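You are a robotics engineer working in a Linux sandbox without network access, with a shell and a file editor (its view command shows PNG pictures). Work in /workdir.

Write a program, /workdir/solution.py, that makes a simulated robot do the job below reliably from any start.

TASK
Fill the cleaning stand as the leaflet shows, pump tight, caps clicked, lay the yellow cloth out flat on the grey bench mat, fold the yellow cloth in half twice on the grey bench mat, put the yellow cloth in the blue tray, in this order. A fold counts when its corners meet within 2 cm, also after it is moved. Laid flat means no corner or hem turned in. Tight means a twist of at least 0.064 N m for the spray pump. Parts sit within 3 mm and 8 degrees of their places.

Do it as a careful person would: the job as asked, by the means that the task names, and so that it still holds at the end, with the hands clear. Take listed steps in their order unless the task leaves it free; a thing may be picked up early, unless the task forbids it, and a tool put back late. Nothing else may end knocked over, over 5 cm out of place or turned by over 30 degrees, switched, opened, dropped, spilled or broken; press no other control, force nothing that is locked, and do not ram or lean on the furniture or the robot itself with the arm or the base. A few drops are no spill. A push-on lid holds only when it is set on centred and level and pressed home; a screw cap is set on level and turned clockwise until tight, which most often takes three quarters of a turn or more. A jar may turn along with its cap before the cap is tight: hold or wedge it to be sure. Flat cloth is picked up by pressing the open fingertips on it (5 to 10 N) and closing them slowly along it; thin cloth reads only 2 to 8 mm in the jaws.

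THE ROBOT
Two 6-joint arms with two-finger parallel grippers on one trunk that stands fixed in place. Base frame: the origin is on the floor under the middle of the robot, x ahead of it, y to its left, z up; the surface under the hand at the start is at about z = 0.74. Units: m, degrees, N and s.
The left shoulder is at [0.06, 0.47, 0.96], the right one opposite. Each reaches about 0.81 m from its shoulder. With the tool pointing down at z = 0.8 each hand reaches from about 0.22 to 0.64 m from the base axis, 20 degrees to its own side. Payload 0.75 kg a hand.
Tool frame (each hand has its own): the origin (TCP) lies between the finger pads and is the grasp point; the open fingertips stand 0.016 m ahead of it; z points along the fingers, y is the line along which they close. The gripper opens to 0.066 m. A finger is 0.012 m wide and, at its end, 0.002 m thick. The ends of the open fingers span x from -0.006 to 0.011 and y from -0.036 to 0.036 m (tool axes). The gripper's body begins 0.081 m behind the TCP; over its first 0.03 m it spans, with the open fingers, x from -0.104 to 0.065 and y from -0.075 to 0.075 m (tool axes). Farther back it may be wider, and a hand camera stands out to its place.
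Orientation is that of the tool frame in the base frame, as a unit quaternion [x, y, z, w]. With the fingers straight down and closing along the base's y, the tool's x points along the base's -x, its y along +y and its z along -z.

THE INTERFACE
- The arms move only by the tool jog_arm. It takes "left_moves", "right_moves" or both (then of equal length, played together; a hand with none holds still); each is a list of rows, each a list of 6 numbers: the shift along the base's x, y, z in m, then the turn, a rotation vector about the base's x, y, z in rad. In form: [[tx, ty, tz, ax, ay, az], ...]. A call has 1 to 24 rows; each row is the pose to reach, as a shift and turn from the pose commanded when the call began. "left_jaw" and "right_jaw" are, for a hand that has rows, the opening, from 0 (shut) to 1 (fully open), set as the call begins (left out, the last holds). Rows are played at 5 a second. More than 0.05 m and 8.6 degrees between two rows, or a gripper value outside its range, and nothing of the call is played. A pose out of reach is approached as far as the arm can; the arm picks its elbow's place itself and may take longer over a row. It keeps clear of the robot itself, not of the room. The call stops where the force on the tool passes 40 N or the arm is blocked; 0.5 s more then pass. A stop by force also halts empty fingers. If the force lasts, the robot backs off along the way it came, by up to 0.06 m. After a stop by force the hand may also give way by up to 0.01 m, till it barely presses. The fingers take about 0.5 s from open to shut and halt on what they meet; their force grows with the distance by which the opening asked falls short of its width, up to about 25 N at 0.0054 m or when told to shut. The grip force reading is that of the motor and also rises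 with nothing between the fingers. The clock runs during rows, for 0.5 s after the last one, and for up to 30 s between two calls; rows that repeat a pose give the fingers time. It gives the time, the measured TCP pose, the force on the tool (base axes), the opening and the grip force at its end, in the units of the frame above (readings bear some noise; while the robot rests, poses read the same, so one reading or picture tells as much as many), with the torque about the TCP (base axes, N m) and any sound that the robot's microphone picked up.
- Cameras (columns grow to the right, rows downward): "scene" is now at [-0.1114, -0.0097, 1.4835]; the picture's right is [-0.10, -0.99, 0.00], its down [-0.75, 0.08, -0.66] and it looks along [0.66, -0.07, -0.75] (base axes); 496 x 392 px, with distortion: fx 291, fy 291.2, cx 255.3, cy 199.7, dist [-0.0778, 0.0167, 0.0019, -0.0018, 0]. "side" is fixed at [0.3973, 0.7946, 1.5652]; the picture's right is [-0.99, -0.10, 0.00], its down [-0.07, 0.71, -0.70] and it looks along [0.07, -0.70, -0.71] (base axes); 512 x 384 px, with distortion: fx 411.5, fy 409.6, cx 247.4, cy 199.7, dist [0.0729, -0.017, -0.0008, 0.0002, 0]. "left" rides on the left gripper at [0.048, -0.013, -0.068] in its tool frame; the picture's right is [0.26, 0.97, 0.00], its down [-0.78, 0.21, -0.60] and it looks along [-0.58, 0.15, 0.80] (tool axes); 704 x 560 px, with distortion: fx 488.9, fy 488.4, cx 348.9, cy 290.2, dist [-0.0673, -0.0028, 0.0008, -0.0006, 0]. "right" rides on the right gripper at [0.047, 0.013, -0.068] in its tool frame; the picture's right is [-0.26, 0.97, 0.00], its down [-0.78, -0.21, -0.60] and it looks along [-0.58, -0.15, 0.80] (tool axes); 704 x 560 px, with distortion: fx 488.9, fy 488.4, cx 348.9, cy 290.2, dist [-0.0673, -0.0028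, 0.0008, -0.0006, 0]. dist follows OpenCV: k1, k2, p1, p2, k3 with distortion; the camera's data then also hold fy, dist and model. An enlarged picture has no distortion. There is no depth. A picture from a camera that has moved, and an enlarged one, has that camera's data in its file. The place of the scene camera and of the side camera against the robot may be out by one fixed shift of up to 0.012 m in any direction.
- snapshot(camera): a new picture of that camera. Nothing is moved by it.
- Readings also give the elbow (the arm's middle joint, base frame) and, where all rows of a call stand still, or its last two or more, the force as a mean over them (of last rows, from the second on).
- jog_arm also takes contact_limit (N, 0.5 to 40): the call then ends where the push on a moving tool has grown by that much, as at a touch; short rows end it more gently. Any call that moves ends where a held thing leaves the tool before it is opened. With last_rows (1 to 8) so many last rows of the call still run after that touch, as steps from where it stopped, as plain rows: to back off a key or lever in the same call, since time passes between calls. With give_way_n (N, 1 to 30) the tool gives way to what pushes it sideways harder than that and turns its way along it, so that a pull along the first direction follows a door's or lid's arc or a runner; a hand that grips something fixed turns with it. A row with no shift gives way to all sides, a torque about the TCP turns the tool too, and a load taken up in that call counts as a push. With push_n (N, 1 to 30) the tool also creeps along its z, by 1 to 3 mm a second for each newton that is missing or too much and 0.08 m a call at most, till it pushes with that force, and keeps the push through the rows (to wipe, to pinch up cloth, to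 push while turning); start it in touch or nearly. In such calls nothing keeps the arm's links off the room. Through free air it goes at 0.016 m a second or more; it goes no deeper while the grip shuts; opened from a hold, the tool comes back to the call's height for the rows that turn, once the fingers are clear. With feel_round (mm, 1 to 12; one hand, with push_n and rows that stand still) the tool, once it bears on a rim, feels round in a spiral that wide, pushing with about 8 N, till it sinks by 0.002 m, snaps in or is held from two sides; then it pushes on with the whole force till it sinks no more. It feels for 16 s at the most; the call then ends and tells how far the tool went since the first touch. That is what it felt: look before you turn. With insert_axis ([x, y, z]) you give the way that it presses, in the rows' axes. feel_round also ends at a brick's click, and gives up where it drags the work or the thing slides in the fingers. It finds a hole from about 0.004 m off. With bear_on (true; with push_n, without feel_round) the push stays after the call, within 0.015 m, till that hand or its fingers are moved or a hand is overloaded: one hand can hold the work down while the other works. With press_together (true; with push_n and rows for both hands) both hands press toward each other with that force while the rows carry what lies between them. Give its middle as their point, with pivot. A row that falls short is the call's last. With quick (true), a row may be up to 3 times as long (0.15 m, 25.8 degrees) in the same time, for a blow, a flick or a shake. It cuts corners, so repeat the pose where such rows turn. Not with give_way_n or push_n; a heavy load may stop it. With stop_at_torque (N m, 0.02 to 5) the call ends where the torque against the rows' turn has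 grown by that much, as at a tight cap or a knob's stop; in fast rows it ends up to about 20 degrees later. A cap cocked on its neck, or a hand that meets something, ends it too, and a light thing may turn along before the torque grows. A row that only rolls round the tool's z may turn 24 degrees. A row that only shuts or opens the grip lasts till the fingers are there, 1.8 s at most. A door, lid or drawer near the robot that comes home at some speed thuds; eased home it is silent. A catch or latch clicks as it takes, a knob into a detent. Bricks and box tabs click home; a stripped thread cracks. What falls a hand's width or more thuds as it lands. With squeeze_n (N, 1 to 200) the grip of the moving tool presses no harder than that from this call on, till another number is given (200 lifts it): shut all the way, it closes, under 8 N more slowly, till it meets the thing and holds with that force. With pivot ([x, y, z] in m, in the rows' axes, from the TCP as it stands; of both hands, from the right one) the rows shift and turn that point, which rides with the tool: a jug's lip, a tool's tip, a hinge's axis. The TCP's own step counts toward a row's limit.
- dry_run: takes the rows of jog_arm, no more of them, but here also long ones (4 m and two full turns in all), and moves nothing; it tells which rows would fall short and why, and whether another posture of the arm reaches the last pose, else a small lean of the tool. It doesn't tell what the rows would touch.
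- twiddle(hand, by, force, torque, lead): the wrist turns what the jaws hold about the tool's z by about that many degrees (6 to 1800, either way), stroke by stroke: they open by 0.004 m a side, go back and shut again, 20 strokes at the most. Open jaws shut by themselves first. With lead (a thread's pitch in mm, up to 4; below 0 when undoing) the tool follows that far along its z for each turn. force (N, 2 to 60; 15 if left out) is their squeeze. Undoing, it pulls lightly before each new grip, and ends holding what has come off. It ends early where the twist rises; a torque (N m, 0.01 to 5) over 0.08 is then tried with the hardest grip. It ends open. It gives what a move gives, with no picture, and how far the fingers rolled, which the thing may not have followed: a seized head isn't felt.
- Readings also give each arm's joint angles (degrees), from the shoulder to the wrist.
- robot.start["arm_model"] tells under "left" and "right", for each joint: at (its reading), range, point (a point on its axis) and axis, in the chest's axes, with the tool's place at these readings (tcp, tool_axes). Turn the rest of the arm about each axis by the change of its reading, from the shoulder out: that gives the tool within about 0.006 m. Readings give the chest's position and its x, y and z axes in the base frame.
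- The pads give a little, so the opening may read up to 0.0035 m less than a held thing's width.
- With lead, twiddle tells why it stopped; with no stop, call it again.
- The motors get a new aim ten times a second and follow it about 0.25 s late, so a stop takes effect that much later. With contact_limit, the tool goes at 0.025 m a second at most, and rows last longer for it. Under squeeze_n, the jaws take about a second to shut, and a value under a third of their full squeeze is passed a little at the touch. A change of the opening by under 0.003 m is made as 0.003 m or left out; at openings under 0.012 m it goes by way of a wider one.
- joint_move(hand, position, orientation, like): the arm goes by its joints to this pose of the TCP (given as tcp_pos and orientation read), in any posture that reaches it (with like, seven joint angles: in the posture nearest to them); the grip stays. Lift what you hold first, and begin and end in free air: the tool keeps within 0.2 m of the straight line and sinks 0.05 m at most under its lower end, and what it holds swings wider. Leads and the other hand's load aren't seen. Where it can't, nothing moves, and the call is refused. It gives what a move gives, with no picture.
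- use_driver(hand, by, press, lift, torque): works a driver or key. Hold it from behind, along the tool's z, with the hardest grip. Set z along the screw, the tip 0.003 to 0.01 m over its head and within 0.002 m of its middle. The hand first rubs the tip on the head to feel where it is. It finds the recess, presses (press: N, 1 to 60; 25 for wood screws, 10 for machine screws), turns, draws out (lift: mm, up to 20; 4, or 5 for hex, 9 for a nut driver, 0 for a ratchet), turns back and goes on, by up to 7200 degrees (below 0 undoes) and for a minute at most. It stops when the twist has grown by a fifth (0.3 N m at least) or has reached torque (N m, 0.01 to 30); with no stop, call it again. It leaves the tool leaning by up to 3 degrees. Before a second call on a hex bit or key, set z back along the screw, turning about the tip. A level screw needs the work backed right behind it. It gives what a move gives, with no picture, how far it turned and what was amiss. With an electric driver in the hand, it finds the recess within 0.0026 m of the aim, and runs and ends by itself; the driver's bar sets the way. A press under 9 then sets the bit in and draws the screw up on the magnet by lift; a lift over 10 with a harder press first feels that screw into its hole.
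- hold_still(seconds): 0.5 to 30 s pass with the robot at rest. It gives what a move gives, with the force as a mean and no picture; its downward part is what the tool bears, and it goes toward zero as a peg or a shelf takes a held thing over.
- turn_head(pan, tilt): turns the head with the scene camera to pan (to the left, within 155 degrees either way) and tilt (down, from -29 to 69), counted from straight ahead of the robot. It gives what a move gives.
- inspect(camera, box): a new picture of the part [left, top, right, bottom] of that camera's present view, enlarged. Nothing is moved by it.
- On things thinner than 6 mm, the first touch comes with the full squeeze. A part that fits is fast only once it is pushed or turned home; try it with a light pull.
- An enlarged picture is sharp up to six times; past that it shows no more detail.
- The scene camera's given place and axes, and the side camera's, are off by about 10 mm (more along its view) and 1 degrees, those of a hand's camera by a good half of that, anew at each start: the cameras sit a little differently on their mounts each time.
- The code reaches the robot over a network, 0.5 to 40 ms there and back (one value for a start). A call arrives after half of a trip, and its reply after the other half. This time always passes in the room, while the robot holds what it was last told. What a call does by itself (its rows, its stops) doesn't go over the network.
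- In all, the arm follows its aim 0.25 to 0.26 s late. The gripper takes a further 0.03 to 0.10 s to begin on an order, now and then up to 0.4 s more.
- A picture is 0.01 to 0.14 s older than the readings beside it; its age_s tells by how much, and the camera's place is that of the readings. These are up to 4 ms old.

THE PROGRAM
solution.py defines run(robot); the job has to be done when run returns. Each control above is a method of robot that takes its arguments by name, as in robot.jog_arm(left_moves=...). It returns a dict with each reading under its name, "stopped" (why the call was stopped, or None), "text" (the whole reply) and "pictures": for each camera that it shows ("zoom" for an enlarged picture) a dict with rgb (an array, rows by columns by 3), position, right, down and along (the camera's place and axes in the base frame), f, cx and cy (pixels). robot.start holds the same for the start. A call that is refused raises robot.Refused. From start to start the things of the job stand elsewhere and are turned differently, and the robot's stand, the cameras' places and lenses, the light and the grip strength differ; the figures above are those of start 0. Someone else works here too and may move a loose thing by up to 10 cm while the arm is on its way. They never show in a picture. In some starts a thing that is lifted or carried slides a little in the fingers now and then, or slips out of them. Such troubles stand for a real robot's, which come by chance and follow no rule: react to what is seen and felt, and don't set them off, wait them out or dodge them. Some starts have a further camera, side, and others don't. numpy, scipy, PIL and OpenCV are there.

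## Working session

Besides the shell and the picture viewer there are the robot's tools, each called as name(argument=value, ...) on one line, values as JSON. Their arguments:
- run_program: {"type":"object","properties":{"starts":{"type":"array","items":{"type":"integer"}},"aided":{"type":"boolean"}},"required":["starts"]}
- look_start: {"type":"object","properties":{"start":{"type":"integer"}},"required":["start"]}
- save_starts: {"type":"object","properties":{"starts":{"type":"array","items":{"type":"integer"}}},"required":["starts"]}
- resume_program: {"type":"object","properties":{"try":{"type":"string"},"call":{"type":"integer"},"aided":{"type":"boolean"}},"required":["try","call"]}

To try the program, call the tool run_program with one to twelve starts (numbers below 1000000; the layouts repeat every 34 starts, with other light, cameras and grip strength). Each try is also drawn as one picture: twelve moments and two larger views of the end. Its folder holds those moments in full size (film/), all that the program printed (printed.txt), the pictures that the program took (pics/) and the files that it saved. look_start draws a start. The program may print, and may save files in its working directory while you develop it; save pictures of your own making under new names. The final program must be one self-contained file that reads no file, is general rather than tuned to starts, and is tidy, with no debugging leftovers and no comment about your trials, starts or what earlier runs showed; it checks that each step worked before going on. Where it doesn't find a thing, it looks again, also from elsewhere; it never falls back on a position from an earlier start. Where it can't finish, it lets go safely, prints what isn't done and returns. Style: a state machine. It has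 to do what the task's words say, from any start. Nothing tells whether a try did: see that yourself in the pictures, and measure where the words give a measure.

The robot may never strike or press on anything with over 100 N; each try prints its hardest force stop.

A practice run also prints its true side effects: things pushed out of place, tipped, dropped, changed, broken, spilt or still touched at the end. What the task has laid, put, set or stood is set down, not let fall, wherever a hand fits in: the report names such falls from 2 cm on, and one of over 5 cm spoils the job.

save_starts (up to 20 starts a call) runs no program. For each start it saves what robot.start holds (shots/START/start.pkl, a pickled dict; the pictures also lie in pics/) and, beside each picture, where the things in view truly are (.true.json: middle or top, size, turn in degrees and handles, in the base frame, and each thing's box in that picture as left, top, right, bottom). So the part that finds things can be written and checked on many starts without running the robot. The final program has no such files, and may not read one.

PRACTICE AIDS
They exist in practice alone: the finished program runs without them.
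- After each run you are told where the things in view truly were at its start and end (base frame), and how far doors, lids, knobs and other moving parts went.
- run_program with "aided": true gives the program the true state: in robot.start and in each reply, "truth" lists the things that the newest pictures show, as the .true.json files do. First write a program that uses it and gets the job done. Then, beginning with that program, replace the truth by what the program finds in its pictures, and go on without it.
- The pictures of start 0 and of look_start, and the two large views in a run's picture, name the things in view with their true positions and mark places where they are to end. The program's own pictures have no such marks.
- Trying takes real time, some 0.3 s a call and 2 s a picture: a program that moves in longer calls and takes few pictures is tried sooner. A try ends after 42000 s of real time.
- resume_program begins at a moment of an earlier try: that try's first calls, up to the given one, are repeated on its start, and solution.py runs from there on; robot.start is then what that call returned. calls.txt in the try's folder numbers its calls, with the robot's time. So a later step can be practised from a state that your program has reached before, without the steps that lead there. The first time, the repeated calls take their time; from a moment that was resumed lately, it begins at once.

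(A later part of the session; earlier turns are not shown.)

```bash
cd /workdir/dev; cat > t_insp.py <<'E'
from t_ev import *
ims=[];lab=[]
for d in sorted(glob.glob(f'/workdir/runs/024_start*')):
    E=events(d); R=None
    for e in E:
        if e['tag']!='inspected': continue
        R=R or Run(d.split('/')[-1]); C=e['C']
        for n in e['data'][:2]:
            v=R.view(int(n)); im=bgr(v); c=v.project(C.mean(0)); r=int(0.05/v.pixel_size(C.mean(0)[None])[0])
            M=np.array([[200/r,0,200-c[0]*200/r],[0,200/r,200-c[1]*200/r]]); im=cv2.warpAffine(im,M,(400,400),flags=cv2.INTER_CUBIC)
            for k,p in enumerate(v.project(C[np.argsort(C[:,2])])): cv2.circle(im,tuple(np.rint(M@np.r_[p,1]).astype(int)),2,[(255,0,0),(0,160,0),(0,0,255),(255,0,255)][k],-1)
            ims.append(im); lab.append('%s:%d'%(d[-2:],n))
cv2.imwrite('/tmp/m.png',mont(ims,4,400,lab))
E
python3 t_insp.py
```

```text
(no output)
```

View /tmp/m.png

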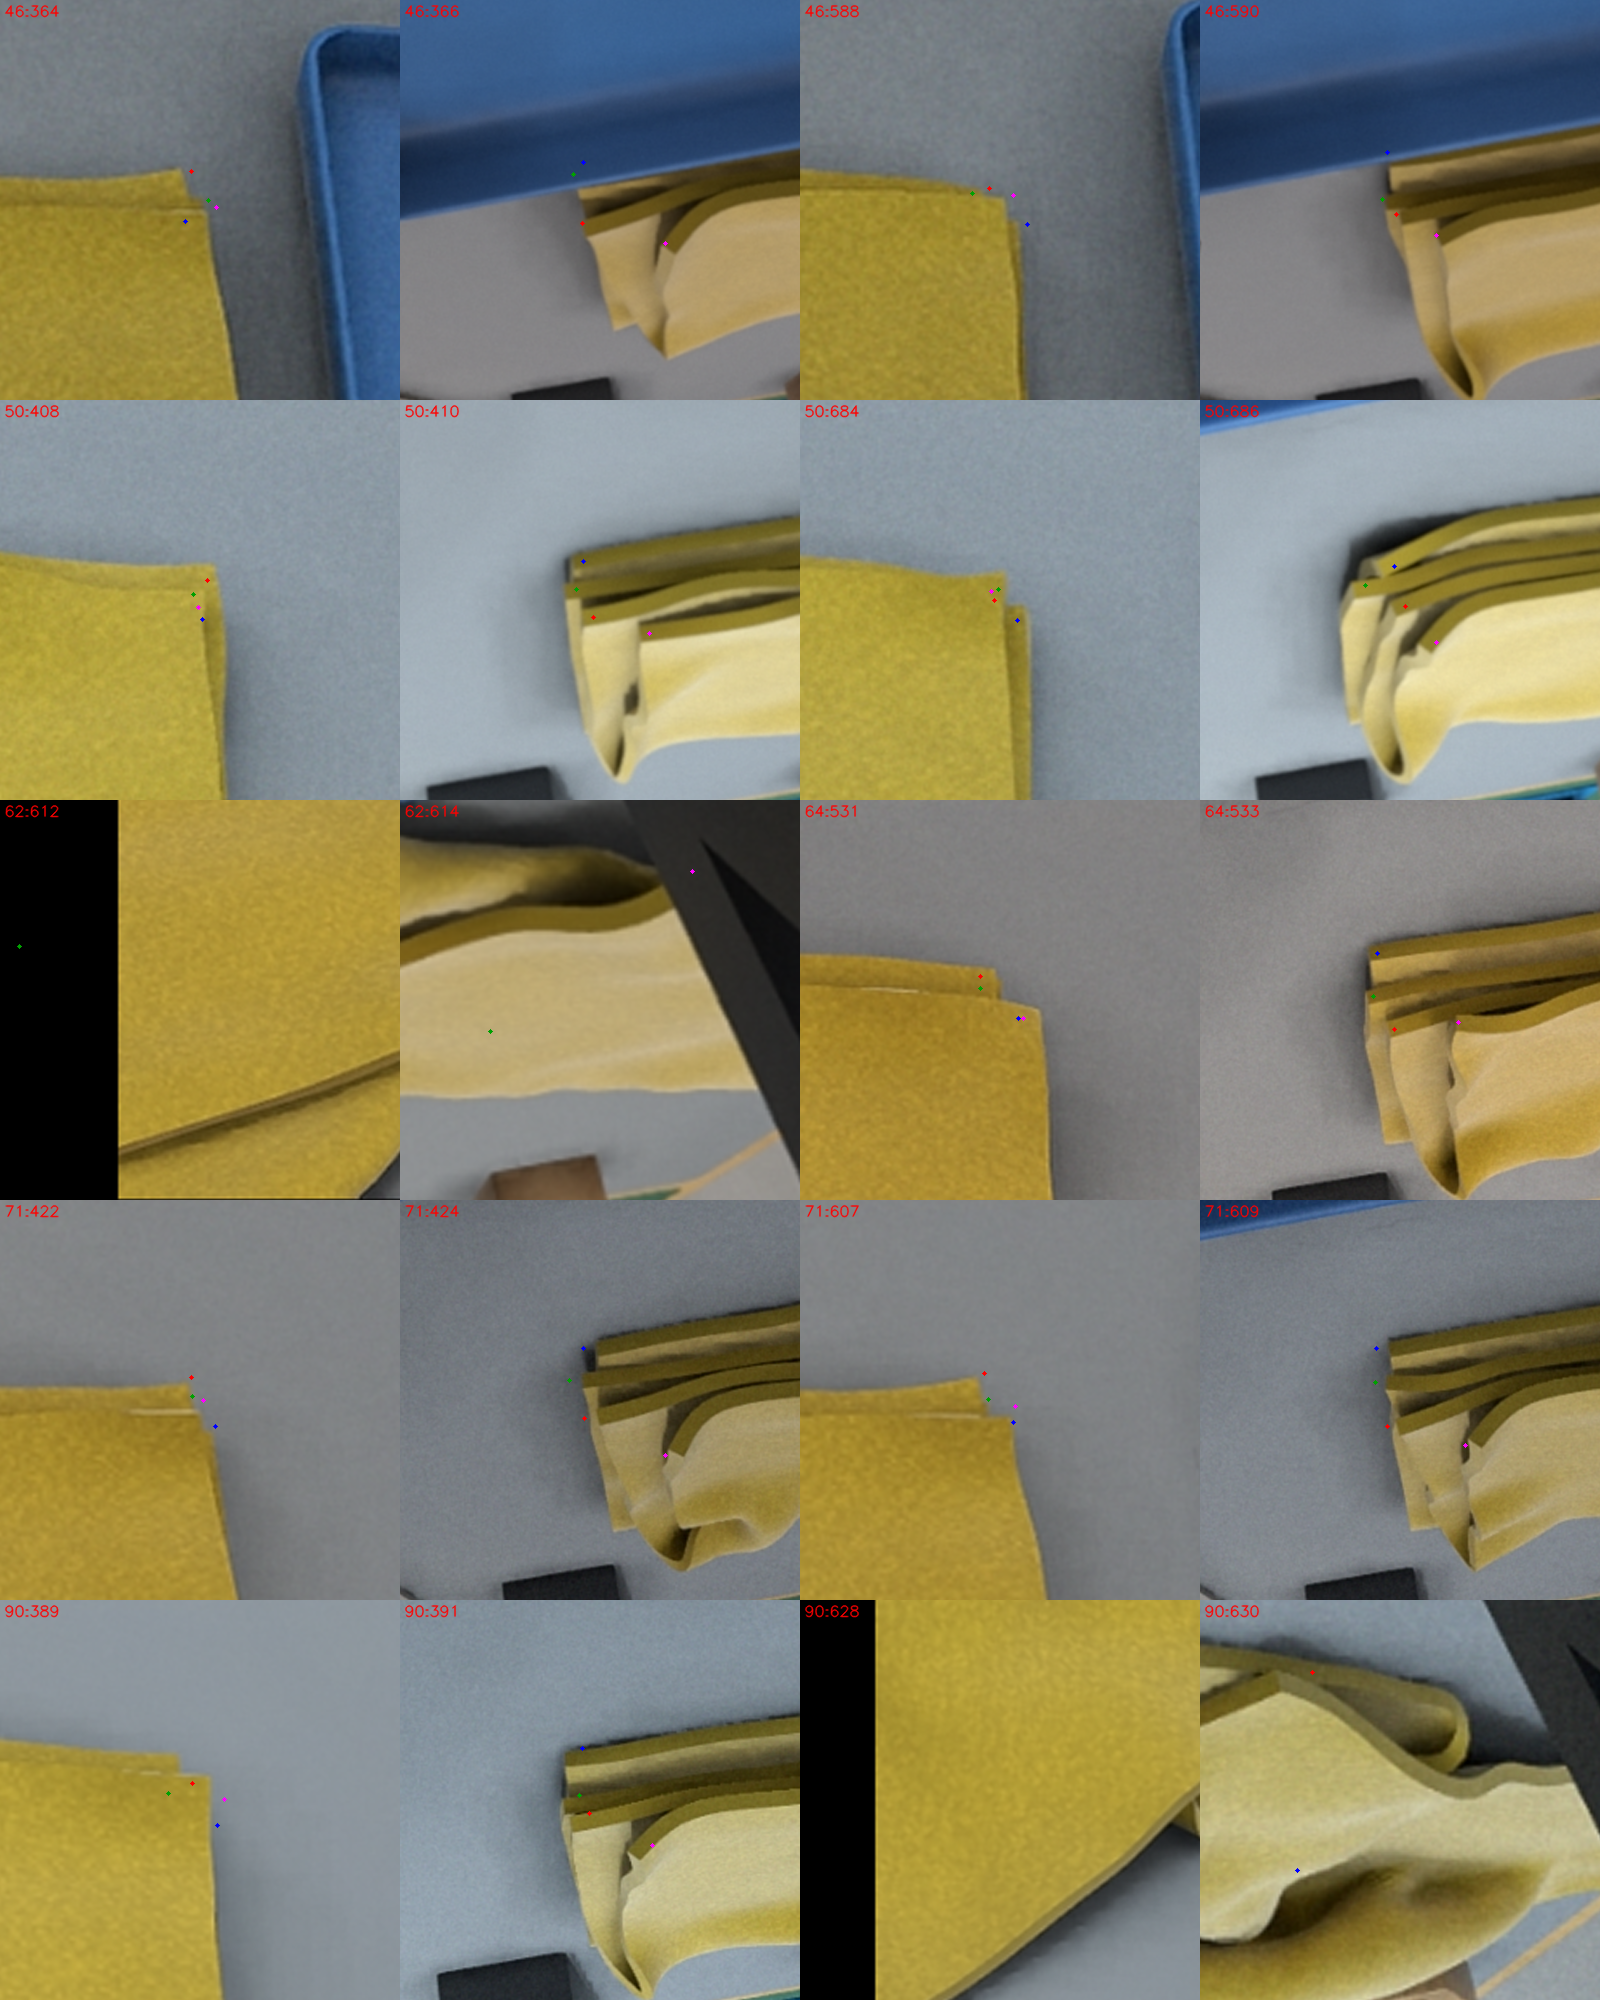

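```bash
cd /workdir/dev; python3 - <<'E'
from ed import *
sub('p85','''                spots = np.array([pinch.spot for pinch in pinches.values()])
''','''                self.short_of(pinches, ends + AHEAD * 0.005, 0, 0)
                spots = np.array([pinch.spot for pinch in pinches.values()])
''')
sub('p85','''        self.plan_pinches(pinches, 15, ends)
        return pinches''','''        self.plan_pinches(pinches, 15, ends)
        for hand, pinch in pinches.items():
            pinch.beside = SIDE[hand] * beside
        return pinches''')
E
python3 t_cplan.py 8 18 5 6 28 | sed 's/ pl .*|f1/ |f1/'; cat e15.py | head -20; grep -n "def looking_at" -A12 ../parts/*.py; cat > e16.py <<'E'
exec(open('/workdir/dev/e_res.py').read())
def move(F,outline,mode,tray,bite=0.052):
    quad=outline.quad(); mid=quad.mean(0); s1,s2=F.open_sides
    out={'C':-s1,'B':-s2,'D':s1,'A':-s1-s2,'E':s1+s2}[mode]; out=unit(out); diag=mode in 'AE'
    o=np.argsort(-(quad@out)); hem=quad[o[0]] if diag else quad[o[:2]].mean(0); inward=unit(mid-hem) if diag else None
    if not diag:
        inward=np.cross(UP,unit(quad[o[0]]-quad[o[1]])); inward*=np.sign(inward@(mid-hem))
        near=outline.points[np.abs((outline.points-hem)@np.cross(UP,inward))<0.01]; hem=near[(near@inward).argmin()]
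    depth=np.ptp(outline.points@inward)
    way=max((tray.R@heading(a*DEG) for a in range(45*diag,360,90)),key=lambda w:-w@inward); turning=wrap(bearing(-way)-bearing(inward))
    pinch=Pinch(hem,inward,bite,4); pinches={'right':pinch}; hanging=depth-bite; start=0.125 if diag else 0.085
    F.plan_pinches(pinches,15,{'right':(tray.p,turning)})
    W=[F.posed(pinches,{'right':pinch.spot+inward*0.03+UP*(hanging+0.06)})]
    line=[(start,hanging+0.05)]+laying_line(start,bite-0.01-depth/2,hanging)
    W+=[F.posed(pinches,{'right':tray.p-way*b+UP*(z+0.016)},turning) for b,z in line]
    near=F.peek(pinches)['right']
    P=near.points[near.shown&(np.abs((near.points-hem)@np.cross(UP,inward))<0.008)&(np.abs((near.points-hem)@inward)<0.02)]
    if len(P): pinch.shift(inward*((P-hem)@inward).min())
    F.take(pinches); w=F.cell.arms['right'].width
    F.sweep(W[:1],0.015); probe('stack up'); F.sweep(W[1:2],0.02); F.sweep(W[2:],0.012); probe('stack down'); F.let_go(way)
    F.open_sides=[rot_z(turning)@s for s in F.open_sides]; return w
def exp(robot):
    J=resumed(robot,'024_start46',363); F=J.folder; J.folds_made=2
    O=F.look(4); o=stack('start',F); home=Pose(at_height(O.quad().mean(0)+LEFT*0.02,TABLE),np.eye(3))
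    for k,mode in enumerate(MODES):
        w=move(F,O,mode,J.bench.things['tray'].pose if k==len(MODES)-1 else home)
        O=F.look(4); probe('judge'); stack('%s w%.1f'%(mode,w*1e3),F,o)
MODES='CCCC'
E
python3 mk.py e16.py
```

```text
 8 0.40 -0.43 |f1 x0.295 -90/4 -90/4 y-0.12 th0 max 65 27 rel 30,20 |f2 -97/32 -84/28 g60 9,9 9,9 7,9|stow 14.2s
18 0.40 -0.43 |f1 x0.295 -90/4 -90/4 y-0.12 th-18 max 64 22 rel 29,9 |f2 67/24 -86/32 g59 7,16 -1,16 -12,16|stow 5.0s
 5 0.45 -0.33 |f1 x0.295 -90/4 -90/4 y-0.09 th0 max 57 32 rel 23,12 |f2 -96/28 -83/32 g55 9,9 9,9 9,9|stow 4.9s
 6 0.40 -0.33 |f1 x0.280 -90/4 -90/4 y-0.06 th0 max 49 31 rel 14,10 |f2 -96/28 -83/32 g55 9,9 9,9 9,9|stow 5.5s
28 0.45 -0.38 |f1 x0.268 -90/4 -90/4 y-0.06 th0 max 44 32 rel 14,10 |f2 -96/28 -83/32 g55 9,9 9,9 9,9|stow 4.2s
exec(open('/workdir/dev/e_res.py').read())
def exp(robot):
    J=resumed(robot,'024_start46',363); F=J.folder; J.folds_made=2
    out=F.look(4); q=out.quad(); F.open_sides=[unit(q[2]-q[3]),unit(q[2]-q[1])]; side,way=F.open_sides; o=stack('start',F)
    R=tool_down(bearing(way)); face=Pose([0.009,0,0.016],np.eye(3)).inverse()
    at=lambda p:Pose(p,R)*face
    F.travel({'right':at(at_height(q[2],TABLE))*PEEK},JAW_SPAN)
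    (c,),hems=square_corners([Outline(J.cell.view('right'),4)],q[2][None],[-unit(side+way)],0.025,0.05); print('corner',c*1e3,hems,q[2]*1e3)
    P=at_height(c-side*0.011,TABLE+0.003)
    J.cell.move('right',at(P+way*0.014+UP*0.04),0.03,0.008); J.cell.move('right',at(P+way*0.014),0.008); stack('down',F,o)
    for depth in (0.008,0.014,0.02):
        J.cell.move('right',at(P-way*depth),0.004); stack('in %.0f'%(depth*1e3),F,o); J.cell.view('right')
        J.cell.move('right',at(P+way*0.008),0.006); stack('  out',F,o)
    J.cell.move('right',at(P+way*0.014+UP*0.07),0.03,JAW_SPAN); J.cell.view('right')
    out=F.look(4); stack('judge',F,o)
    J.bench.find_again('tray'); F.stow(out); F.look(4); stack('stowed',F,o)
../parts/p40_arm.py:197:def looking_at(hand, place, yaw, target):
../parts/p40_arm.py-198-    """The tool pose at this place whose camera has the target between and above the fingers."""
../parts/p40_arm.py-199-    pose = Pose(place, tool_down(yaw))
../parts/p40_arm.py-200-    for _ in range(3):
../parts/p40_arm.py-201-        camera = pose * CAMERA_MOUNT[hand]
../parts/p40_arm.py-202-        pose.R = turn_between(camera.R @ unit([0, -0.08, 1]), unit(target - camera.p)) @ pose.R
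../parts/p40_arm.py-203-    return pose
../parts/p40_arm.py-204-
../parts/p40_arm.py-205-
```

resume_program(try="024_start46", call=363, aided=true)

```text
start 46: the program ran to its end; ended at 588 s after 100 calls; force stops 0; side effects: none; picture: runs/026_start46/film.png
truly, at the start (base frame, m): spray bottle middle [0.432, 0.164, 0.781], turned -13.0 degrees; swab tube middle [0.383, 0.247, 0.778], turned 16.0 degrees; dust blower middle [0.494, 0.398, 0.799], turned 65.0 degrees; dust brush middle [0.334, 0.392, 0.799], turned -93.0 degrees; spray pump middle [0.323, 0.472, 0.753], turned -172.0 degrees; blue cap middle [0.367, 0.027, 0.751], turned -52.0 degrees; green cap middle [0.313, 0.225, 0.748], turned 77.0 degrees; yellow cloth middle [0.511, -0.025, 0.757], its own corners [[0.452, 0.056, 0.743], [0.543, -0.018, 0.743], [0.647, -0.096, 0.743], [0.405, -0.099, 0.743]], 36% lying open; grey bench mat top [0.595, 0.03, 0.74], turned -90.0 degrees; care tray top [0.445, -0.282, 0.744], turned -90.0 degrees; drilled block middle [0.332, 0.362, 0.772], turned -93.0 degrees; blue tray middle [0.445, -0.282, 0.751], turned -90.0 degrees; leaflet middle [0.717, 0.182, 0.873], turned -80.0 degrees
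truly, at the end (base frame, m): spray bottle middle [0.549, 0.357, 0.786], turned 25.0 degrees; swab tube middle [0.549, 0.273, 0.783], turned -43.0 degrees; dust blower middle [0.549, 0.227, 0.804], turned -7.0 degrees; dust brush middle [0.549, 0.309, 0.8], turned -140.0 degrees; spray pump middle [0.549, 0.357, 0.803], turned -109.0 degrees; blue cap middle [0.549, 0.357, 0.841], turned 0.0 degrees; green cap middle [0.549, 0.273, 0.819], turned 61.0 degrees; yellow cloth middle [0.424, -0.272, 0.759], its own corners [[0.473, -0.351, 0.762], [0.443, -0.266, 0.746], [0.49, -0.341, 0.747], [0.477, -0.352, 0.752]], 25% lying open; grey bench mat top [0.595, 0.03, 0.74], turned -90.0 degrees; care tray top [0.445, -0.282, 0.744], turned -90.0 degrees; phone frame middle [0.345, 0.645, 0.756], turned -90.0 degrees; drilled block middle [0.332, 0.362, 0.772], turned -93.0 degrees; glass back middle [0.45, 0.645, 0.753], turned -90.0 degrees; large parts board middle [0.463, 0.645, 0.746], turned -90.0 degrees; thumb nut middle [0.385, 0.807, 0.751], turned -90.0 degrees; blue tray middle [0.445, -0.282, 0.751], turned -90.0 degrees
start B [ 498. -145.  743.] TIO-B [  3.   5.   3.  -1. -16.   2.] z [ 3.  8. 19. 29.] max 19 tip-B [-262.  374.] 293 tray [0.445, -0.282, 0.751]
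C w11.5 B [ 462. -112.  743.] TIO-B [22. 21. 26. 17.  9. 15.] z [ 3. 12. 25. 37.] max 31 tip-B [-213.  415.] 295 tray [0.445, -0.282, 0.751]
C w11.8 B [425. -48. 743.] TIO-B [29. 76. 32. 78. 19. 76.] z [ 3.  3. 13. 22.] max 85 tip-B [-242.  446.] 295 tray [0.445, -0.282, 0.751]
C w11.8 B [421. -40. 742.] TIO-B [41. 82. 36. 86. 23. 88.] z [ 2.  3. 10. 18.] max 93 tip-B [-280.  432.] 295 tray [0.445, -0.282, 0.751]
C w11.8 B [ 443. -266.  746.] TIO-B [30. 83. 15. 91. 11. 89.] z [ 6.  7. 12. 22.] max 92 tip-B [-257.  204.] 295 tray [0.445, -0.282, 0.751]
```

```bash
cd /workdir; grep -n "plan_lay_away\|LEAD\|FLAP_LOSS" parts/p85_cloth.py | head -20; cd dev; python3 mock3.py e9.py 2>&1 | tail -3; cat ../parts/p40_arm.py | sed -n 1,196p
```

```text
371:        self.plan_lay_away(pinches, place, half, turning)
388:    def plan_lay_away(self, pinches, place, half, turning):
429:        way, waypoints = (-AHEAD, waypoints) if waypoints else (AHEAD, self.plan_lay_away(pinches, place, half, turning))
442:FLAP_LOSS = {1: 0.004, 2: 0.01}  # by how much the hem lands short of where it was pinched
447:LEAD = {1: 0.0105, 2: 0.004}
561:        tips = {hand: at_height(end + along * (pinch.beside + LEAD[layers])
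562:                                - folding_way(ends, layers) * (pinch.flap - FLAP_LOSS[layers] + back),
judge_cloth 0 1; spread 0 3; judge_cloth 42 37; fold 45 40; judge_cloth 80 72; fold 84 75; judge_cloth 108 106; stow 112 109; judge_cloth 143 135; finish 145 138; # ---------------------------------------------------------------- moving the arms

ROW_SHIFT, ROW_TURN, MOST_ROWS = 0.048, 8.3 * DEG, 24
COMPLIANCE = np.array([0.25, 0.14, 0.13, 0.8, 0.8, 5.0]) * DEG  # of each joint, per N m


def straight(hand, start, end, step):
    """Poses on the straight way, turning the way round that the wrist can go."""
    move = start.offset_to(end)
    if length(move[3:]) > 1.5:
        halfway = forward(hand, (inverse(hand, start) + inverse(hand, end)) / 2).R
        move[3:] = min(move[3:], move[3:] - 2 * np.pi * unit(move[3:]),
                       key=lambda way: length(rotvec_of(turn(way / 2) @ start.R @ halfway.T)))
    return [Pose(start.p + move[:3] * s, turn(move[3:] * s) @ start.R) for s in eased(move, step)]


def by_joints(hand, start, end, step):
    """Poses on the way on which all joints turn evenly."""
    first, last = inverse(hand, start), inverse(hand, end)
    move = np.r_[start.offset_to(end)[:3], (last - first)[3:] * 1.2]
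    return [forward(hand, first + (last - first) * s) for s in eased(move, step)]


def eased(move, step):
    """The shares of a move that its rows reach; a fast move ends on a short row."""
    rows = max(length(move[:3]) / step, length(move[3:]) / (7.5 * DEG))
    count = max(1, int(np.ceil(rows)))
    shares = np.arange(1, count + 1) / count
    return np.r_[shares[:-1], 1 - 0.2 / count, 1] if rows > 0.5 and step > 0.015 else shares


def fits_rows(hand, aims):
    """Whether each step between these joint aims is short enough for a row."""
    poses = [forward(hand, aim) for aim in aims]
    steps = np.array([start.offset_to(end) for start, end in zip(poses, poses[1:])])
    return length(steps[:, :3]).max() < ROW_SHIFT and length(steps[:, 3:]).max() < ROW_TURN


class Arm:
    """One arm: where it truly is, and how far its soft, rubbing joints have to be led."""

    def __init__(self, hand, calibration, reply):
        self.hand = hand
        self.calibration = calibration
        self.read(reply)
        self.aim = self.q.copy()
        self.lean = np.zeros(6)
        self.anchored = False

    def read(self, reply):
        self.q = read_joints(self.hand, reply)
        self.width = reply[self.hand + "_grip_width"]
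        self.force = np.array(reply[self.hand + "_contact_force"])
        self.torque = np.array(reply[self.hand + "_wrist_torque"])

    @property
    def pose(self):
        return self.calibration.tool_pose(self.hand, self.q)

    def give(self, q):
        """How far each joint sags under its aim, and the half width of its friction band."""
        _, wrist, tool, axes = chain(self.hand, q)
        lever = (length((wrist - SHOULDER[self.hand])[:2]) + length((tool.p - SHOULDER[self.hand])[:2])) / 2
        hanging = -np.cross(axes[3:5], tool.p - wrist)[:, 2]
        sag = np.array([0, 3.0 * lever - 0.15, 0.4, 1.7 * hanging[0], 1.7 * hanging[1] - 0.05, 0])
        band = np.array([0.2, 0.45 + 1.6 * lever, 0.5, 0.35, 0.3, 0.3])
        return sag * DEG, band * DEG

    def aims_along(self, poses):
        """Joint aims that lead the true tool through the poses."""
        aims, place = [], self.q.copy()
        for pose in poses:
            q = self.calibration.joints_for(self.hand, pose)
            sag, band = self.give(q)
            moves = np.abs(q - place) > 0.25 * DEG
            self.lean = np.where(moves, np.sign(q - place), self.lean * [0.5, 1, 0.8, 0.5, 0.5, 0.5])
            place = np.where(moves, q, place)
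            aims.append(q - sag + self.lean * band)
        return aims

    def resting(self):
        """The aims that keep the arm where it is, with no load on the joints' friction."""
        return self.q - self.give(self.q)[0]

    def pushing(self, force):
        """The change of the joints' aims that makes a blocked tool push with that force."""
        return COMPLIANCE * (force @ jacobian(self.hand, self.q)[:3])


class Cell:
    """The robot with both arms and its cameras."""

    def __init__(self, robot):
        self.robot = robot
        self.calibration = Calibration()
        self.arms = {hand: Arm(hand, self.calibration, robot.start) for hand in HANDS}
        self.lens = dict(robot.start["pictures"])
        self.heard = ""

    def call(self, control, **arguments):
        try:
            reply = getattr(self.robot, control)(**arguments)
        except self.robot.Refused as refusal:
            raise Trouble(f"{control} was refused: {refusal}") from refusal
        for arm in self.arms.values():
            if arm.hand + "_tcp_pos" in reply:
                arm.read(reply)
        self.heard += reply["text"]
        return reply

    def anchor(self, hand, pose):
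        """Go there by the joints, through free air; afterwards the commanded pose is known."""
        arm = self.arms[hand]
        aim = arm.aims_along([pose])[-1]
        commanded = forward(hand, aim)
        self.call("joint_move", hand=hand, position=commanded.p.tolist(), like=readings_of(hand, aim).tolist(),
                  orientation=Rotation.from_matrix(commanded.R).as_quat().tolist())
        arm.aim, arm.anchored = aim, True

    def play(self, aims, jaws=None, **options):
        """Send joint aims, a list for each hand, as rows; returns why the robot stopped, if it did."""
        rows = {hand: [self.arms[hand].aim] for hand in aims}
        for k in range(max(len(own) for own in aims.values())):
            for parts in itertools.count(1):
                legs = {hand: np.linspace(rows[hand][-1], own[min(k, len(own) - 1)], parts + 1) for hand, own in aims.items()}
                if all(fits_rows(hand, leg) for hand, leg in legs.items()):
                    break
            for hand, leg in legs.items():
                rows[hand] += list(leg[1:])
        pending = {hand: own[1:] for hand, own in rows.items()}
        stopped = None
        while any(pending.values()) and not stopped:
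            arguments = dict(options)
            for hand in aims:
                arm, batch = self.arms[hand], pending[hand][:MOST_ROWS]
                start = forward(hand, arm.aim)
                arguments[hand + "_moves"] = [start.offset_to(forward(hand, aim)).tolist() for aim in batch]
                if jaws and hand in jaws:
                    arguments[hand + "_jaw"] = float(np.clip(jaws[hand] / JAW_SPAN, 0, 1))
                arm.aim, pending[hand] = batch[-1], pending[hand][MOST_ROWS:]
            reply = self.call("jog_arm", **arguments)
            stopped = reply["stopped"] or ("a pose was out of reach" if "out of reach" in reply["text"] else None)
        if stopped:
            for hand in aims:
                self.lose_anchor(hand)
        return stopped

    def lose_anchor(self, hand):
        """The robot has changed the arm's aim by itself, to about the one that keeps the arm where it is."""
        arm = self.arms[hand]
        arm.aim, arm.anchored = arm.resting(), False

    def follow(self, paths, jaws=None, **options):
        """Lead the hands through lists of true poses."""
        stopped = self.play({hand: self.arms[hand].aims_along(path) for hand, path in paths.items()}, jaws, **options)
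        if stopped:
            raise Trouble("the move was stopped: " + stopped)

    def move(self, hand, pose, step=0.04, jaw=None, **options):
        self.move_both({hand: pose}, step, None if jaw is None else {hand: jaw}, **options)

    def move_both(self, poses, step=0.04, jaws=None, **options):
        self.follow({hand: straight(hand, self.arms[hand].pose, pose, step) for hand, pose in poses.items()}, jaws, **options)

    def grip(self, jaws, rows=1, **options):
        """Stand still while the fingers go to these openings."""
        self.play({hand: [self.arms[hand].aim] * rows for hand in jaws}, jaws, **options)

    def view(self, camera, around=None, margin=0.0):
        """A new picture, or the part of it around some points, enlarged, with a margin in metres."""
        if around is None:
            picture = self.lens[camera] = self.call("snapshot", camera=camera)["pictures"][camera]
        else:
            whole, points = self.placed(camera, self.lens[camera]), np.reshape(around, (-1, 3))
            pixels = whole.project(points)
            half = np.ptp(pixels, axis=0) / 2 + margin / whole.pixel_size(points.mean(0))
            half = whole.size * np.clip((half / whole.size).max(), 1 / 12, 0.5)
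            middle = np.clip((pixels.min(0) + pixels.max(0)) / 2, half, whole.size - half)
            box = np.rint(np.r_[middle - half, middle + half]).astype(int).tolist()
            picture = self.call("inspect", camera=camera, box=box)["pictures"]["zoom"]
        view = self.placed(camera, picture)
        view.postures = {hand: (arm.q, arm.width) for hand, arm in self.arms.items()}
        self.hide_arms(view)
        return view

    def placed(self, camera, picture):
        basis = given_pose(picture) if camera == "scene" else self.arms[camera].q
        return View(picture, camera, basis, self.calibration.camera_pose(camera, basis))

    def hide_arms(self, view):
        pieces = []
        for hand, (q, width) in view.postures.items():
            pieces += arm_pieces(hand, q + self.calibration.offsets(hand), width)[:6 if hand == view.camera else None]
        hide_pieces(view, [piece - UP * self.calibration.rise for piece in pieces])
```

```bash
cd /workdir/dev; python3 - <<'E'
s=open('e16.py').read()
s=s.replace("MODES='CCCC'","MODES='EEEE'; BITE_=0.052")
s=s.replace("    if len(P): pinch.shift(inward*((P-hem)@inward).min())","    if diag: F.sight_corner(near,pinch,hem,inward)")
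s=s.replace("def move(F,outline,mode,tray,bite=0.052):","def move(F,outline,mode,tray,bite,order):")
s=s.replace("else home)","else home,BITE_,o)")
s=s.replace("probe('stack down'); F.let_go(way)","probe('stack down'); stack('   down',F,order); F.cell.view('right'); F.let_go(way); F.cell.view('right')")
s=s.replace("+LEFT*0.02,TABLE)","+LEFT*0.0,TABLE)")
open('e16.py','w').write(s)
s=open('e_res.py').read().replace("""'%.0f'%(tip[2]*1e3-740),'tray',TAP.truth.get('blue tray',{}).get('centre'))""","""'%.0f'%(tip[2]*1e3-740))""")
open('e_res.py','w').write(s)
E
python3 mk.py e16.py
```

```text
(no output)
```

resume_program(try="024_start46", call=363, aided=true)

```text
start 46: the program ran to its end; ended at 590 s after 111 calls; force stops 0; side effects: none; picture: runs/027_start46/film.png
truly, at the start (base frame, m): spray bottle middle [0.432, 0.164, 0.781], turned -13.0 degrees; swab tube middle [0.383, 0.247, 0.778], turned 16.0 degrees; dust blower middle [0.494, 0.398, 0.799], turned 65.0 degrees; dust brush middle [0.334, 0.392, 0.799], turned -93.0 degrees; spray pump middle [0.323, 0.472, 0.753], turned -172.0 degrees; blue cap middle [0.367, 0.027, 0.751], turned -52.0 degrees; green cap middle [0.313, 0.225, 0.748], turned 77.0 degrees; yellow cloth middle [0.511, -0.025, 0.757], its own corners [[0.452, 0.056, 0.743], [0.543, -0.018, 0.743], [0.647, -0.096, 0.743], [0.405, -0.099, 0.743]], 36% lying open; grey bench mat top [0.595, 0.03, 0.74], turned -90.0 degrees; care tray top [0.445, -0.282, 0.744], turned -90.0 degrees; drilled block middle [0.332, 0.362, 0.772], turned -93.0 degrees; blue tray middle [0.445, -0.282, 0.751], turned -90.0 degrees; leaflet middle [0.717, 0.182, 0.873], turned -80.0 degrees
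truly, at the end (base frame, m): spray bottle middle [0.549, 0.357, 0.786], turned 25.0 degrees; swab tube middle [0.549, 0.273, 0.783], turned -43.0 degrees; dust blower middle [0.549, 0.227, 0.804], turned -7.0 degrees; dust brush middle [0.549, 0.309, 0.8], turned -140.0 degrees; spray pump middle [0.549, 0.357, 0.803], turned -109.0 degrees; blue cap middle [0.549, 0.357, 0.841], turned 0.0 degrees; green cap middle [0.549, 0.273, 0.819], turned 61.0 degrees; yellow cloth middle [0.453, -0.277, 0.756], its own corners [[0.493, -0.359, 0.772], [0.507, -0.355, 0.747], [0.519, -0.357, 0.75], [0.515, -0.354, 0.766]], 27% lying open; grey bench mat top [0.595, 0.03, 0.74], turned -90.0 degrees; care tray top [0.445, -0.282, 0.744], turned -90.0 degrees; phone frame middle [0.345, 0.645, 0.756], turned -90.0 degrees; drilled block middle [0.332, 0.362, 0.772], turned -93.0 degrees; glass back middle [0.45, 0.645, 0.753], turned -90.0 degrees; large parts board middle [0.463, 0.645, 0.746], turned -90.0 degrees; thumb nut middle [0.385, 0.807, 0.751], turned -90.0 degrees; blue tray middle [0.445, -0.282, 0.751], turned -90.0 degrees
start B [ 498. -145.  743.] TIO-B [  3.   5.   3.  -1. -16.   2.] z [ 3.  8. 19. 29.] max 19 tip-B [-262.  374.] 293
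   down B [ 464. -117.  769.] TIO-B [ -2.   1.  -1.  -4. -11.   2.] z [29. 35. 61. 58.] max 12 tip-B [-3. -4.] 29
E w9.2 B [ 491. -152.  743.] TIO-B [  2.  -0.   1.  -4. -16.   1.] z [ 3.  8. 21. 28.] max 18 tip-B [-235.  381.] 294
   down B [ 464. -121.  769.] TIO-B [ -1.   1.  -3.   1. -12.   6.] z [29. 36. 62. 55.] max 13 tip-B [-2. -6.] 28
E w9.2 B [ 494. -152.  743.] TIO-B [  5.   2.   2.  -3. -17.   1.] z [ 3.  8. 21. 28.] max 22 tip-B [-261.  365.] 294
   down B [ 462. -124.  768.] TIO-B [  0.  -1.  -7.  -0. -15.   5.] z [28. 34. 59. 50.] max 16 tip-B [  1. -10.] 27
E w9.2 B [ 482. -152.  743.] TIO-B [ 13.   4.   9.   1. -13.   1.] z [ 3.  7. 22. 29.] max 26 tip-B [-296.  329.] 294
   down B [ 484. -330.  768.] TIO-B [  2.  -4.  -9.  -2. -18.  -2.] z [28. 37. 61. 52.] max 20 tip-B [  3. -12.] 30
E w8.9 B [ 507. -355.  747.] TIO-B [ 11.   6.   8.   2. -15.  -1.] z [ 7. 10. 26. 32.] max 26 tip-B [-309.   73.] 295
```

```bash
cd /workdir/dev; python3 - <<'E'
from t_plan import *
import collections
seen=collections.defaultdict(list)
for s in range(34):
    T=truth(s); tr=T['blue tray']['centre']
    for n,t in T.items():
        c=t.get('centre') or t.get('top')
        if c and c[1]<tr[1]+0.12 and n not in('blue tray','yellow cloth') : seen[n].append((s,round(c[0]-tr[0],2),round(c[1]-tr[1],2)))
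for n,v in seen.items(): print(n,v[:8],len(v))
E
cat t_plan.py | head -20; grep -n "def tool_down" -A6 ../parts/p00_base.py; cat ../parts/p72_mover.py; grep -n "def find_again" -A16 ../parts/p65_bench.py
```

```text
"""plan the whole stand phase on all layouts, from the true places"""
from dv import *
from tab import truth
import time,sys
np.set_printoptions(precision=0,suppress=True,linewidth=200)
def layout(s):
    T=truth(s); b=Bench(None)
    tr=np.array(T['blue tray']['centre']) if 'blue tray' in T else np.array(T['grey bench mat']['top'])-[0.15,0.31,0]; tr[2]=TABLE
    b.things['stand']=Thing(FIXTURES['stand'][0],Pose(tr+[0.097,0.577,0],rot_z(-np.pi/2))); b.things['tray']=Thing(FIXTURES['tray'][0],Pose(tr,np.eye(3)))
    L=T.get('leaflet',dict(centre=tr+[0.28,0.5,0],yaw=-90)); yaw=(L['yaw']+90)*DEG; R=rot_z(yaw)@rot_y(-70*DEG)
    b.things['leaflet']=Thing(LEAFLET,Pose(at_height(L['centre'],0.8725)-0.048*heading(yaw),R))
    B=T['drilled block']; b.things['block']=Thing(FIXTURES['block'][0],Pose(at_height(B['centre'],TABLE),rot_z(B['yaw']*DEG)))
    b.things['post']=Thing(POST,Pose(at_height(2*np.array(B['centre'])-T['dust brush']['centre'],TABLE),np.eye(3)))
    for n,P in PARTS.items():
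        t=T[n]
        if n=='spray pump':
            p=Pose([0,0,TABLE],rot_z(t['yaw']*DEG))*P.rests[0].pose; p=p.shifted((t['centre']-p.world(UP*0.044))*[1,1,0])
        else: p=Pose(at_height(t['centre'],t['foot_top_z'][0]),np.eye(3))
        b.things[n]=Thing(P.shape,p)
    d=CELLS-tr; b.mat=(d[...,0]>-0.187)&(d[...,1]>-0.13)&(d[...,1]<0.755)
103:def tool_down(yaw, tilt=0.0):
104-    """Fingers down, leaning by tilt toward the heading yaw, along which the camera looks."""
105-    return rot_z(yaw) @ rot_y(-tilt) @ np.diag([-1.0, 1.0, -1.0])
106-
107-
108-class Pose:
109-    """A place p and the axes R, as columns."""
class Mover:
    """Takes the hands through free air."""

    def __init__(self, bench):
        self.bench, self.cell, self.planner = bench, bench.cell, Planner(bench)

    def travel(self, goals, width=None, load=None):
        """Go to a pose for each hand, on a clear route; load is the grip on a part that comes along."""
        arms, paths = self.cell.arms, {}
        for hand, goal in goals.items():
            legs = self.planner.route(hand, arms[hand].pose, goal, max(arms[hand].width, width or 0), load)
            paths[hand] = [pose for leg in legs for pose in leg + leg[-1:]][:-1]
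        self.cell.follow(paths, None if width is None else dict.fromkeys(goals, width))
        for hand, goal in goals.items():
            if length(arms[hand].pose.p - goal.p) > 0.009:
                self.cell.anchor(hand, goal)
            if length(arms[hand].pose.p - goal.p) > 0.014:
                raise Trouble(f"the {hand} hand falls short")

    def park(self, hands=HANDS):
        away = {hand: PARKED[hand] for hand in hands if length(self.cell.arms[hand].pose.p - PARKED[hand].p) > 0.03}
        if away:
            self.travel(away)

    def withdraw(self, hand):
        """Open the fingers and take the hand up and away, from wherever it has come to a stop."""
        arm = self.cell.arms[hand]
        if length(arm.pose.p - PARKED[hand].p) > 0.03:
            if arm.width < 0.055:
                self.cell.grip({hand: arm.width + 0.012}, 2, squeeze_n=200)
            back = arm.pose * HOVER
            rise = UP * max(0, TABLE + 0.15 - arm.pose.p[2])
            high = pulled_in(hand, back.shifted(rise + 0.03 * unit(at_height(PARKED[hand].p - back.p, 0))))
            self.cell.play({hand: arm.aims_along(straight(hand, arm.pose, back, 0.012) + straight(hand, back, high, 0.025))})
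            self.cell.anchor(hand, high)
            try:
                self.park([hand])
            except Trouble:
                self.cell.anchor(hand, PARKED[hand])


115:    def find_again(self, name):
116-        """Search for a thing round its last place; where it is hidden or found about there, it counts as unmoved."""
117-        known = self.things[name]
118-        found = self.locate(name, [self.cell.view("scene", known.pose.p, 0.25)])
119-        if not found or length(self.things[name].pose.p - known.pose.p) < 0.008:
120-            self.things[name] = known
121-
122-    def forget(self, name):
123-        self.things.pop(name, None)
124-        self.mounted.discard(name)
125-        for rider in [rider for rider in self.mounted if MOUNTS[rider][0] == name]:
126-            self.forget(rider)
127-
128-    def on_seat(self, name, seat, more_views=()):
129-        """The part, as the cameras see it on or about its seat, and the share of its edges that show."""
130-        views = list(more_views) + [self.cell.view("scene", seat.p + UP * 0.04, 0.07)]
131-        thing, others, axis = Thing(PARTS[name].shape, seat), self.others(name), seat.R[:, 2]Traceback (most recent call last):
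  File "<stdin>", line 5, in <module>
KeyError: 'blue tray'
```

```bash
cd /workdir/dev; python3 - <<'E'
from ed import *
sub('p85','''    def stow(self, outline):''','''    def open_corner(self, quad):
        """The corner of the folded cloth at which its four corners lie."""
        return quad[(quad @ sum(self.open_sides)).argmax()]

    def side_view(self, corner, outward, rise):
        """A picture of a corner from outside, by the right hand's camera."""
        place = corner + (outward * np.cos(rise) + UP * np.sin(rise)) * 0.085
        for skew in sorted(np.arange(-90, 91, 15) * DEG, key=abs):
            pose = looking_at("right", place, bearing(-outward) + skew, corner)
            if within_reach("right", pose, 20 * DEG) and self.bench.arm_room("right", pose, JAW_SPAN, ["cloth"]) > 0.008:
                self.travel({"right": pose}, JAW_SPAN)
                return self.cell.view("right")
        raise Trouble("the cloth's corners cannot be seen from the side")

    def stow(self, outline):''')
sub('p85','corner = quad[(quad @ sum(self.open_sides)).argmax()]\n        inward','corner = self.open_corner(quad)\n        inward')
E
cat > t_sv.py <<'E'
from t_plan import *
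sol.note=lambda *a:None
for s in (1,27,3,2,10,25,0,16,6,8,18,5):
    b,tr=layout(s); b.cell=type('C',(),dict(view=staticmethod(lambda c:None))); F=Folder(b); out='%2d %.2f %.2f'%(s,*tr[:2])
    for n in MOUNTS: b.things[n].pose=seat_of(n,b.things[MOUNTS[n][0]])
    def travel(g,w):
        global out
        P=g['right']; q=inverse('right',P); out+=' [t%d y%d q5 %d q3 %d]'%(angle_between(P.R[:,2],-UP)/DEG,bearing(-P.R[:,0])/DEG,q[5]/DEG,q[3]/DEG)
    F.travel=travel
    for c in (tr+[0.075,-0.075,0.018],np.array([0.5,-0.14,0.756])):
      for o in (-LEFT,unit(AHEAD-LEFT),AHEAD):
        for e in (35,50,0):
            if not e: out+=' none'; break
            try: F.side_view(c,o,e*DEG); out+=str(e); break
            except Trouble: pass
      out+=' ||'
    print(out)
E
python3 t_sv.py
```

```text
 1 0.45 -0.28 [t24 y95 q5 -113 q3 26]35 [t24 y140 q5 -140 q3 13]35 [t15 y172 q5 -158 q3 -6]50 || [t24 y95 q5 -90 q3 29]35 [t23 y151 q5 -129 q3 21]35 none ||
27 0.45 -0.33 [t24 y95 q5 -118 q3 24]35 [t24 y140 q5 -145 q3 12]35 [t15 y172 q5 -162 q3 -7]50 || [t24 y95 q5 -90 q3 29]35 [t23 y151 q5 -129 q3 21]35 none ||
 3 0.45 -0.38 [t24 y95 q5 -122 q3 22]35 [t24 y140 q5 -149 q3 10]35 [t20 y161 q5 -154 q3 -12]50 || [t24 y95 q5 -90 q3 29]35 [t23 y151 q5 -129 q3 21]35 none ||
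 2 0.45 -0.43 [t24 y95 q5 -125 q3 21]35 [t24 y140 q5 -153 q3 8]35 [t10 y-164 q5 161 q3 0]50 || [t24 y95 q5 -90 q3 29]35 [t23 y151 q5 -129 q3 21]35 none ||
10 0.45 -0.48 [t24 y95 q5 -128 q3 19]35 [t29 y-179 q5 158 q3 21]35 [t10 y-164 q5 156 q3 -1]50 || [t24 y95 q5 -90 q3 29]35 [t26 y171 q5 -155 q3 27]35 none ||
25 0.45 -0.53 [t24 y95 q5 -130 q3 17]35 [t11 y139 q5 -158 q3 0]50 [t11 y-175 q5 164 q3 -7]50 || [t24 y95 q5 -90 q3 29]35 [t23 y151 q5 -129 q3 21]35 none ||
 0 0.49 -0.33 [t24 y95 q5 -113 q3 23]35 [t33 y-170 q5 160 q3 30]35 none || [t24 y95 q5 -90 q3 29]35 [t23 y151 q5 -129 q3 21]35 none ||
16 0.49 -0.38 [t24 y95 q5 -117 q3 22]35 [t11 y139 q5 -143 q3 3]50 none || [t24 y95 q5 -90 q3 29]35 [t23 y151 q5 -129 q3 21]35 none ||
 6 0.40 -0.33 [t24 y95 q5 -122 q3 25]35 [t24 y140 q5 -147 q3 12]35 [t29 y162 q5 -156 q3 -7]35 || [t24 y95 q5 -90 q3 29]35 [t23 y151 q5 -129 q3 21]35 none ||
 8 0.40 -0.43 [t24 y95 q5 -130 q3 21]35 [t24 y140 q5 -156 q3 8]35 [t23 y-163 q5 161 q3 -1]35 || [t24 y95 q5 -90 q3 29]35 [t24 y161 q5 -142 q3 23]35 none ||
18 0.40 -0.43 [t24 y95 q5 -130 q3 21]35 [t24 y140 q5 -156 q3 8]35 [t23 y-163 q5 161 q3 -1]35 || [t24 y95 q5 -90 q3 29]35 [t23 y151 q5 -129 q3 21]35 none ||
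 5 0.45 -0.33 [t24 y95 q5 -118 q3 24]35 [t24 y140 q5 -145 q3 12]35 [t15 y172 q5 -162 q3 -7]50 || [t24 y95 q5 -90 q3 29]35 [t23 y151 q5 -129 q3 21]35 none ||
```

```bash
cd /workdir/dev; grep -n -i "tray" ../parts/p5*.py ../parts/p6*.py | head; grep -n "class Slab" -A48 ../parts/p50_shapes.py; grep -n "def distance" -A8 ../parts/p50_shapes.py | tail -12
```

```text
../parts/p50_shapes.py:128:class Tray(Slab):
../parts/p55_things.py:123:    "tray": (Tray((210, 210, 22), 14, spacing=6),
../parts/p65_bench.py:45:            if not self.locate(name, views) and name in ("stand", "tray"):
../parts/p65_bench.py:102:            if colour > 0.2 and edges > 0.33 or name == "tray" and colour > 0.4:
94:class Slab:
95-    """A box with rounded upright corners that stands on its origin, with chamfered holes in its top; in mm."""
96-
97-    CHAMFER = 1.0 * MM
98-
99-    def __init__(self, size, corner, holes=(), spacing=3.0):
100-        self.size, self.corner, self.spacing = np.array(size, float) * MM, corner * MM, spacing * MM
101-        self.holes = np.reshape(holes, (-1, 3)) * MM
102-        self.radius, self.height = length(self.size[:2]) / 2, self.size[2]
103-
104-    def distance(self, points):
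105-        beyond = np.abs(points - UP * self.height / 2) - self.size / 2
106-        return length(np.maximum(beyond, 0)) + np.minimum(beyond.max(-1), 0)
107-
108-    def hides(self, points, eye):
109-        rays = eye - points + 1e-9
110-        ends = (np.array([-1, 1])[:, None, None] * (self.size / 2 - MM) + UP * self.height / 2 - points) / rays
111-        return np.maximum(ends.min(0).max(1), 0) < np.minimum(ends.max(0).min(1), 1)
112-
113-    def edges(self, eye):
114-        curves = []
115-        for x, y, radius in self.holes:
116-            points, tangents = ring([x, y, self.height - self.CHAMFER], radius, self.spacing / 2)
117-            lip = (np.cross(tangents, UP) + UP) * self.CHAMFER
118-            behind_lip = np.einsum("ij,ij->i", eye - points, np.cross(tangents, lip)) > 0
119-            curves.append((points + lip * behind_lip[:, None], tangents))
120-        for k in range(4):
121-            out, along = heading(k * np.pi / 2), heading((k + 1) * np.pi / 2)
122-            middle, half = out * self.size / 2, along * (self.size / 2 - self.corner)
123-            for z in (self.height, 0) if (eye - middle) @ out > 0 else (self.height,):
124-                curves.append(line(middle - half + UP * z, middle + half + UP * z, self.spacing))
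125-        return joined(curves)
126-
127-
128-class Tray(Slab):
129-    """A slab of which only the rim is in the way."""
130-
131-    def distance(self, points):
132-        from_wall = np.abs(np.abs(points[..., :2]).max(-1) - self.size[0] / 2 + 0.003) - 0.003
133-        return np.hypot(np.maximum(from_wall, 0), np.maximum(points[..., 2] - self.height, 0))
134-
135-
136-class Thing:
137-    """A shape at a pose."""
138-
139-    def __init__(self, shape, pose):
140-        self.shape, self.pose = shape, pose
141-
142-    def point(self, height):
138-
139-    def __init__(self, shape, pose):
--
145:    def distance(self, points):
146-        return self.shape.distance(self.pose.local(points))
147-
148-    def edges(self, view, others=()):
149-        """The points of its edges that this view shows, and the edges' normals in the picture."""
150-        points, tangents = self.shape.edges(self.pose.local(view.pose.p))
151-        points, tangents = self.pose.world(points), tangents @ self.pose.R.T
152-        pixels = view.project(points)
153-        shown = view.shows(pixels, 4)
```

```bash
cd /workdir/dev; python3 - <<'E'
from ed import *
sub('p85','''    def stow(self, outline):
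        """Lift the folded cloth by its four corners and lay it down along the tray's diagonal."""
        quad, tray = outline.quad(), self.bench.things["tray"].pose
''','''    def take_out(self, outline):
        """Bring the folded cloth back to the work place, to be shaken out by one corner."""
        self.move_stack(outline, Pose(self.work_place() + AHEAD * 0.13, np.eye(3)))
        self.best_area, self.vain_hangs = 1.0, 2

    def move_stack(self, outline, goal):
        """Lift the folded cloth by its four corners and lay it down along a diagonal of the goal's axes."""
        quad = outline.quad()
''')
s=open('/workdir/parts/p85_cloth.py').read(); i=s.index('    def move_stack'); s=s[:i]+s[i:].replace('tray.R','goal.R').replace('tray.p','goal.p'); open('/workdir/parts/p85_cloth.py','w').write(s)
sub('p90','self.folder.stow(self.outline)','self.folder.move_stack(self.outline, self.bench.things["tray"].pose)')
E
sed -i 's/F.stow(O(q))/F.move_stack(O(q),b.things["tray"].pose)/' t_cplan.py
cat > e17.py <<'E'
exec(open('/workdir/dev/e_common.py').read())
exec(open('/workdir/dev/e_probe.py').read())
class Trial(Job):
    fresh=False
    def fold(self):
        nxt=Job.fold(self); self.fresh=self.folds_made==2
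        return nxt
    def stow(self):
        nxt=Job.stow(self); self.fresh=True
        return nxt
    def inspect(self):
        F=self.folder; q=self.outline.quad(); corner=F.open_corner(q); mid=q.mean(0)
        d=unit(corner-mid); side,way=rot_z(-45*DEG)@d,rot_z(45*DEG)@d
        self.cell.view('scene',corner,0.05); ns=[TAP.n]
        for out,rises in ((side,(33,)),(side,(55,)),(d,(35,50)),(way,(35,50))):
            for rise in rises:
                try: F.side_view(corner,out,rise*DEG); ns.append(TAP.n); break
                except Trouble as t: note('  no look',rise,t)
            else: ns.append(0)
        probe('inspected',ns); F.park()
    def redo(self):
        self.folder.take_out(self.outline); self.cloth_done=self.folds_made=0
        return self.judge_cloth
    def judge_cloth(self):
        nxt=Job.judge_cloth(self)
        if self.fresh and self.folds_made==2:
            self.fresh=False; self.inspect()
            if self.cloth_done==4 and TAP.t<760: return self.redo
        return nxt
def exp(robot):
    global JOB
    JOB=Trial(robot)
    may=JOB.may_try; JOB.may_try=lambda a,n=None: may(a,n) and (TAP.t<950 or a in('fold','stow') and TAP.t<1100)
    JOB.run()
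E
sed -i 's/J=G\[.JOB.\]=Job(M)/J=G["JOB"]=G.get("Trial",Job)(M)/' mock3.py; python3 mock3.py e17.py 2>&1 | tail -5; python3 mk.py e17.py; cp -r ../parts ../parts_028
```

```text
judge_cloth 0 1; spread 0 3; judge_cloth 42 37; fold 45 40; judge_cloth 80 72; fold 84 75; judge_cloth 108 106; stow 131 120; judge_cloth 161 146; redo 181 161; judge_cloth 211 184; spread 214 187; judge_cloth 241 205; spread 245 208; judge_cloth 264 227; spread 268 230; judge_cloth 288 249; spread 292 252; judge_cloth 312 271; spread 316 274; judge_cloth 336 293; spread 340 296; 
```

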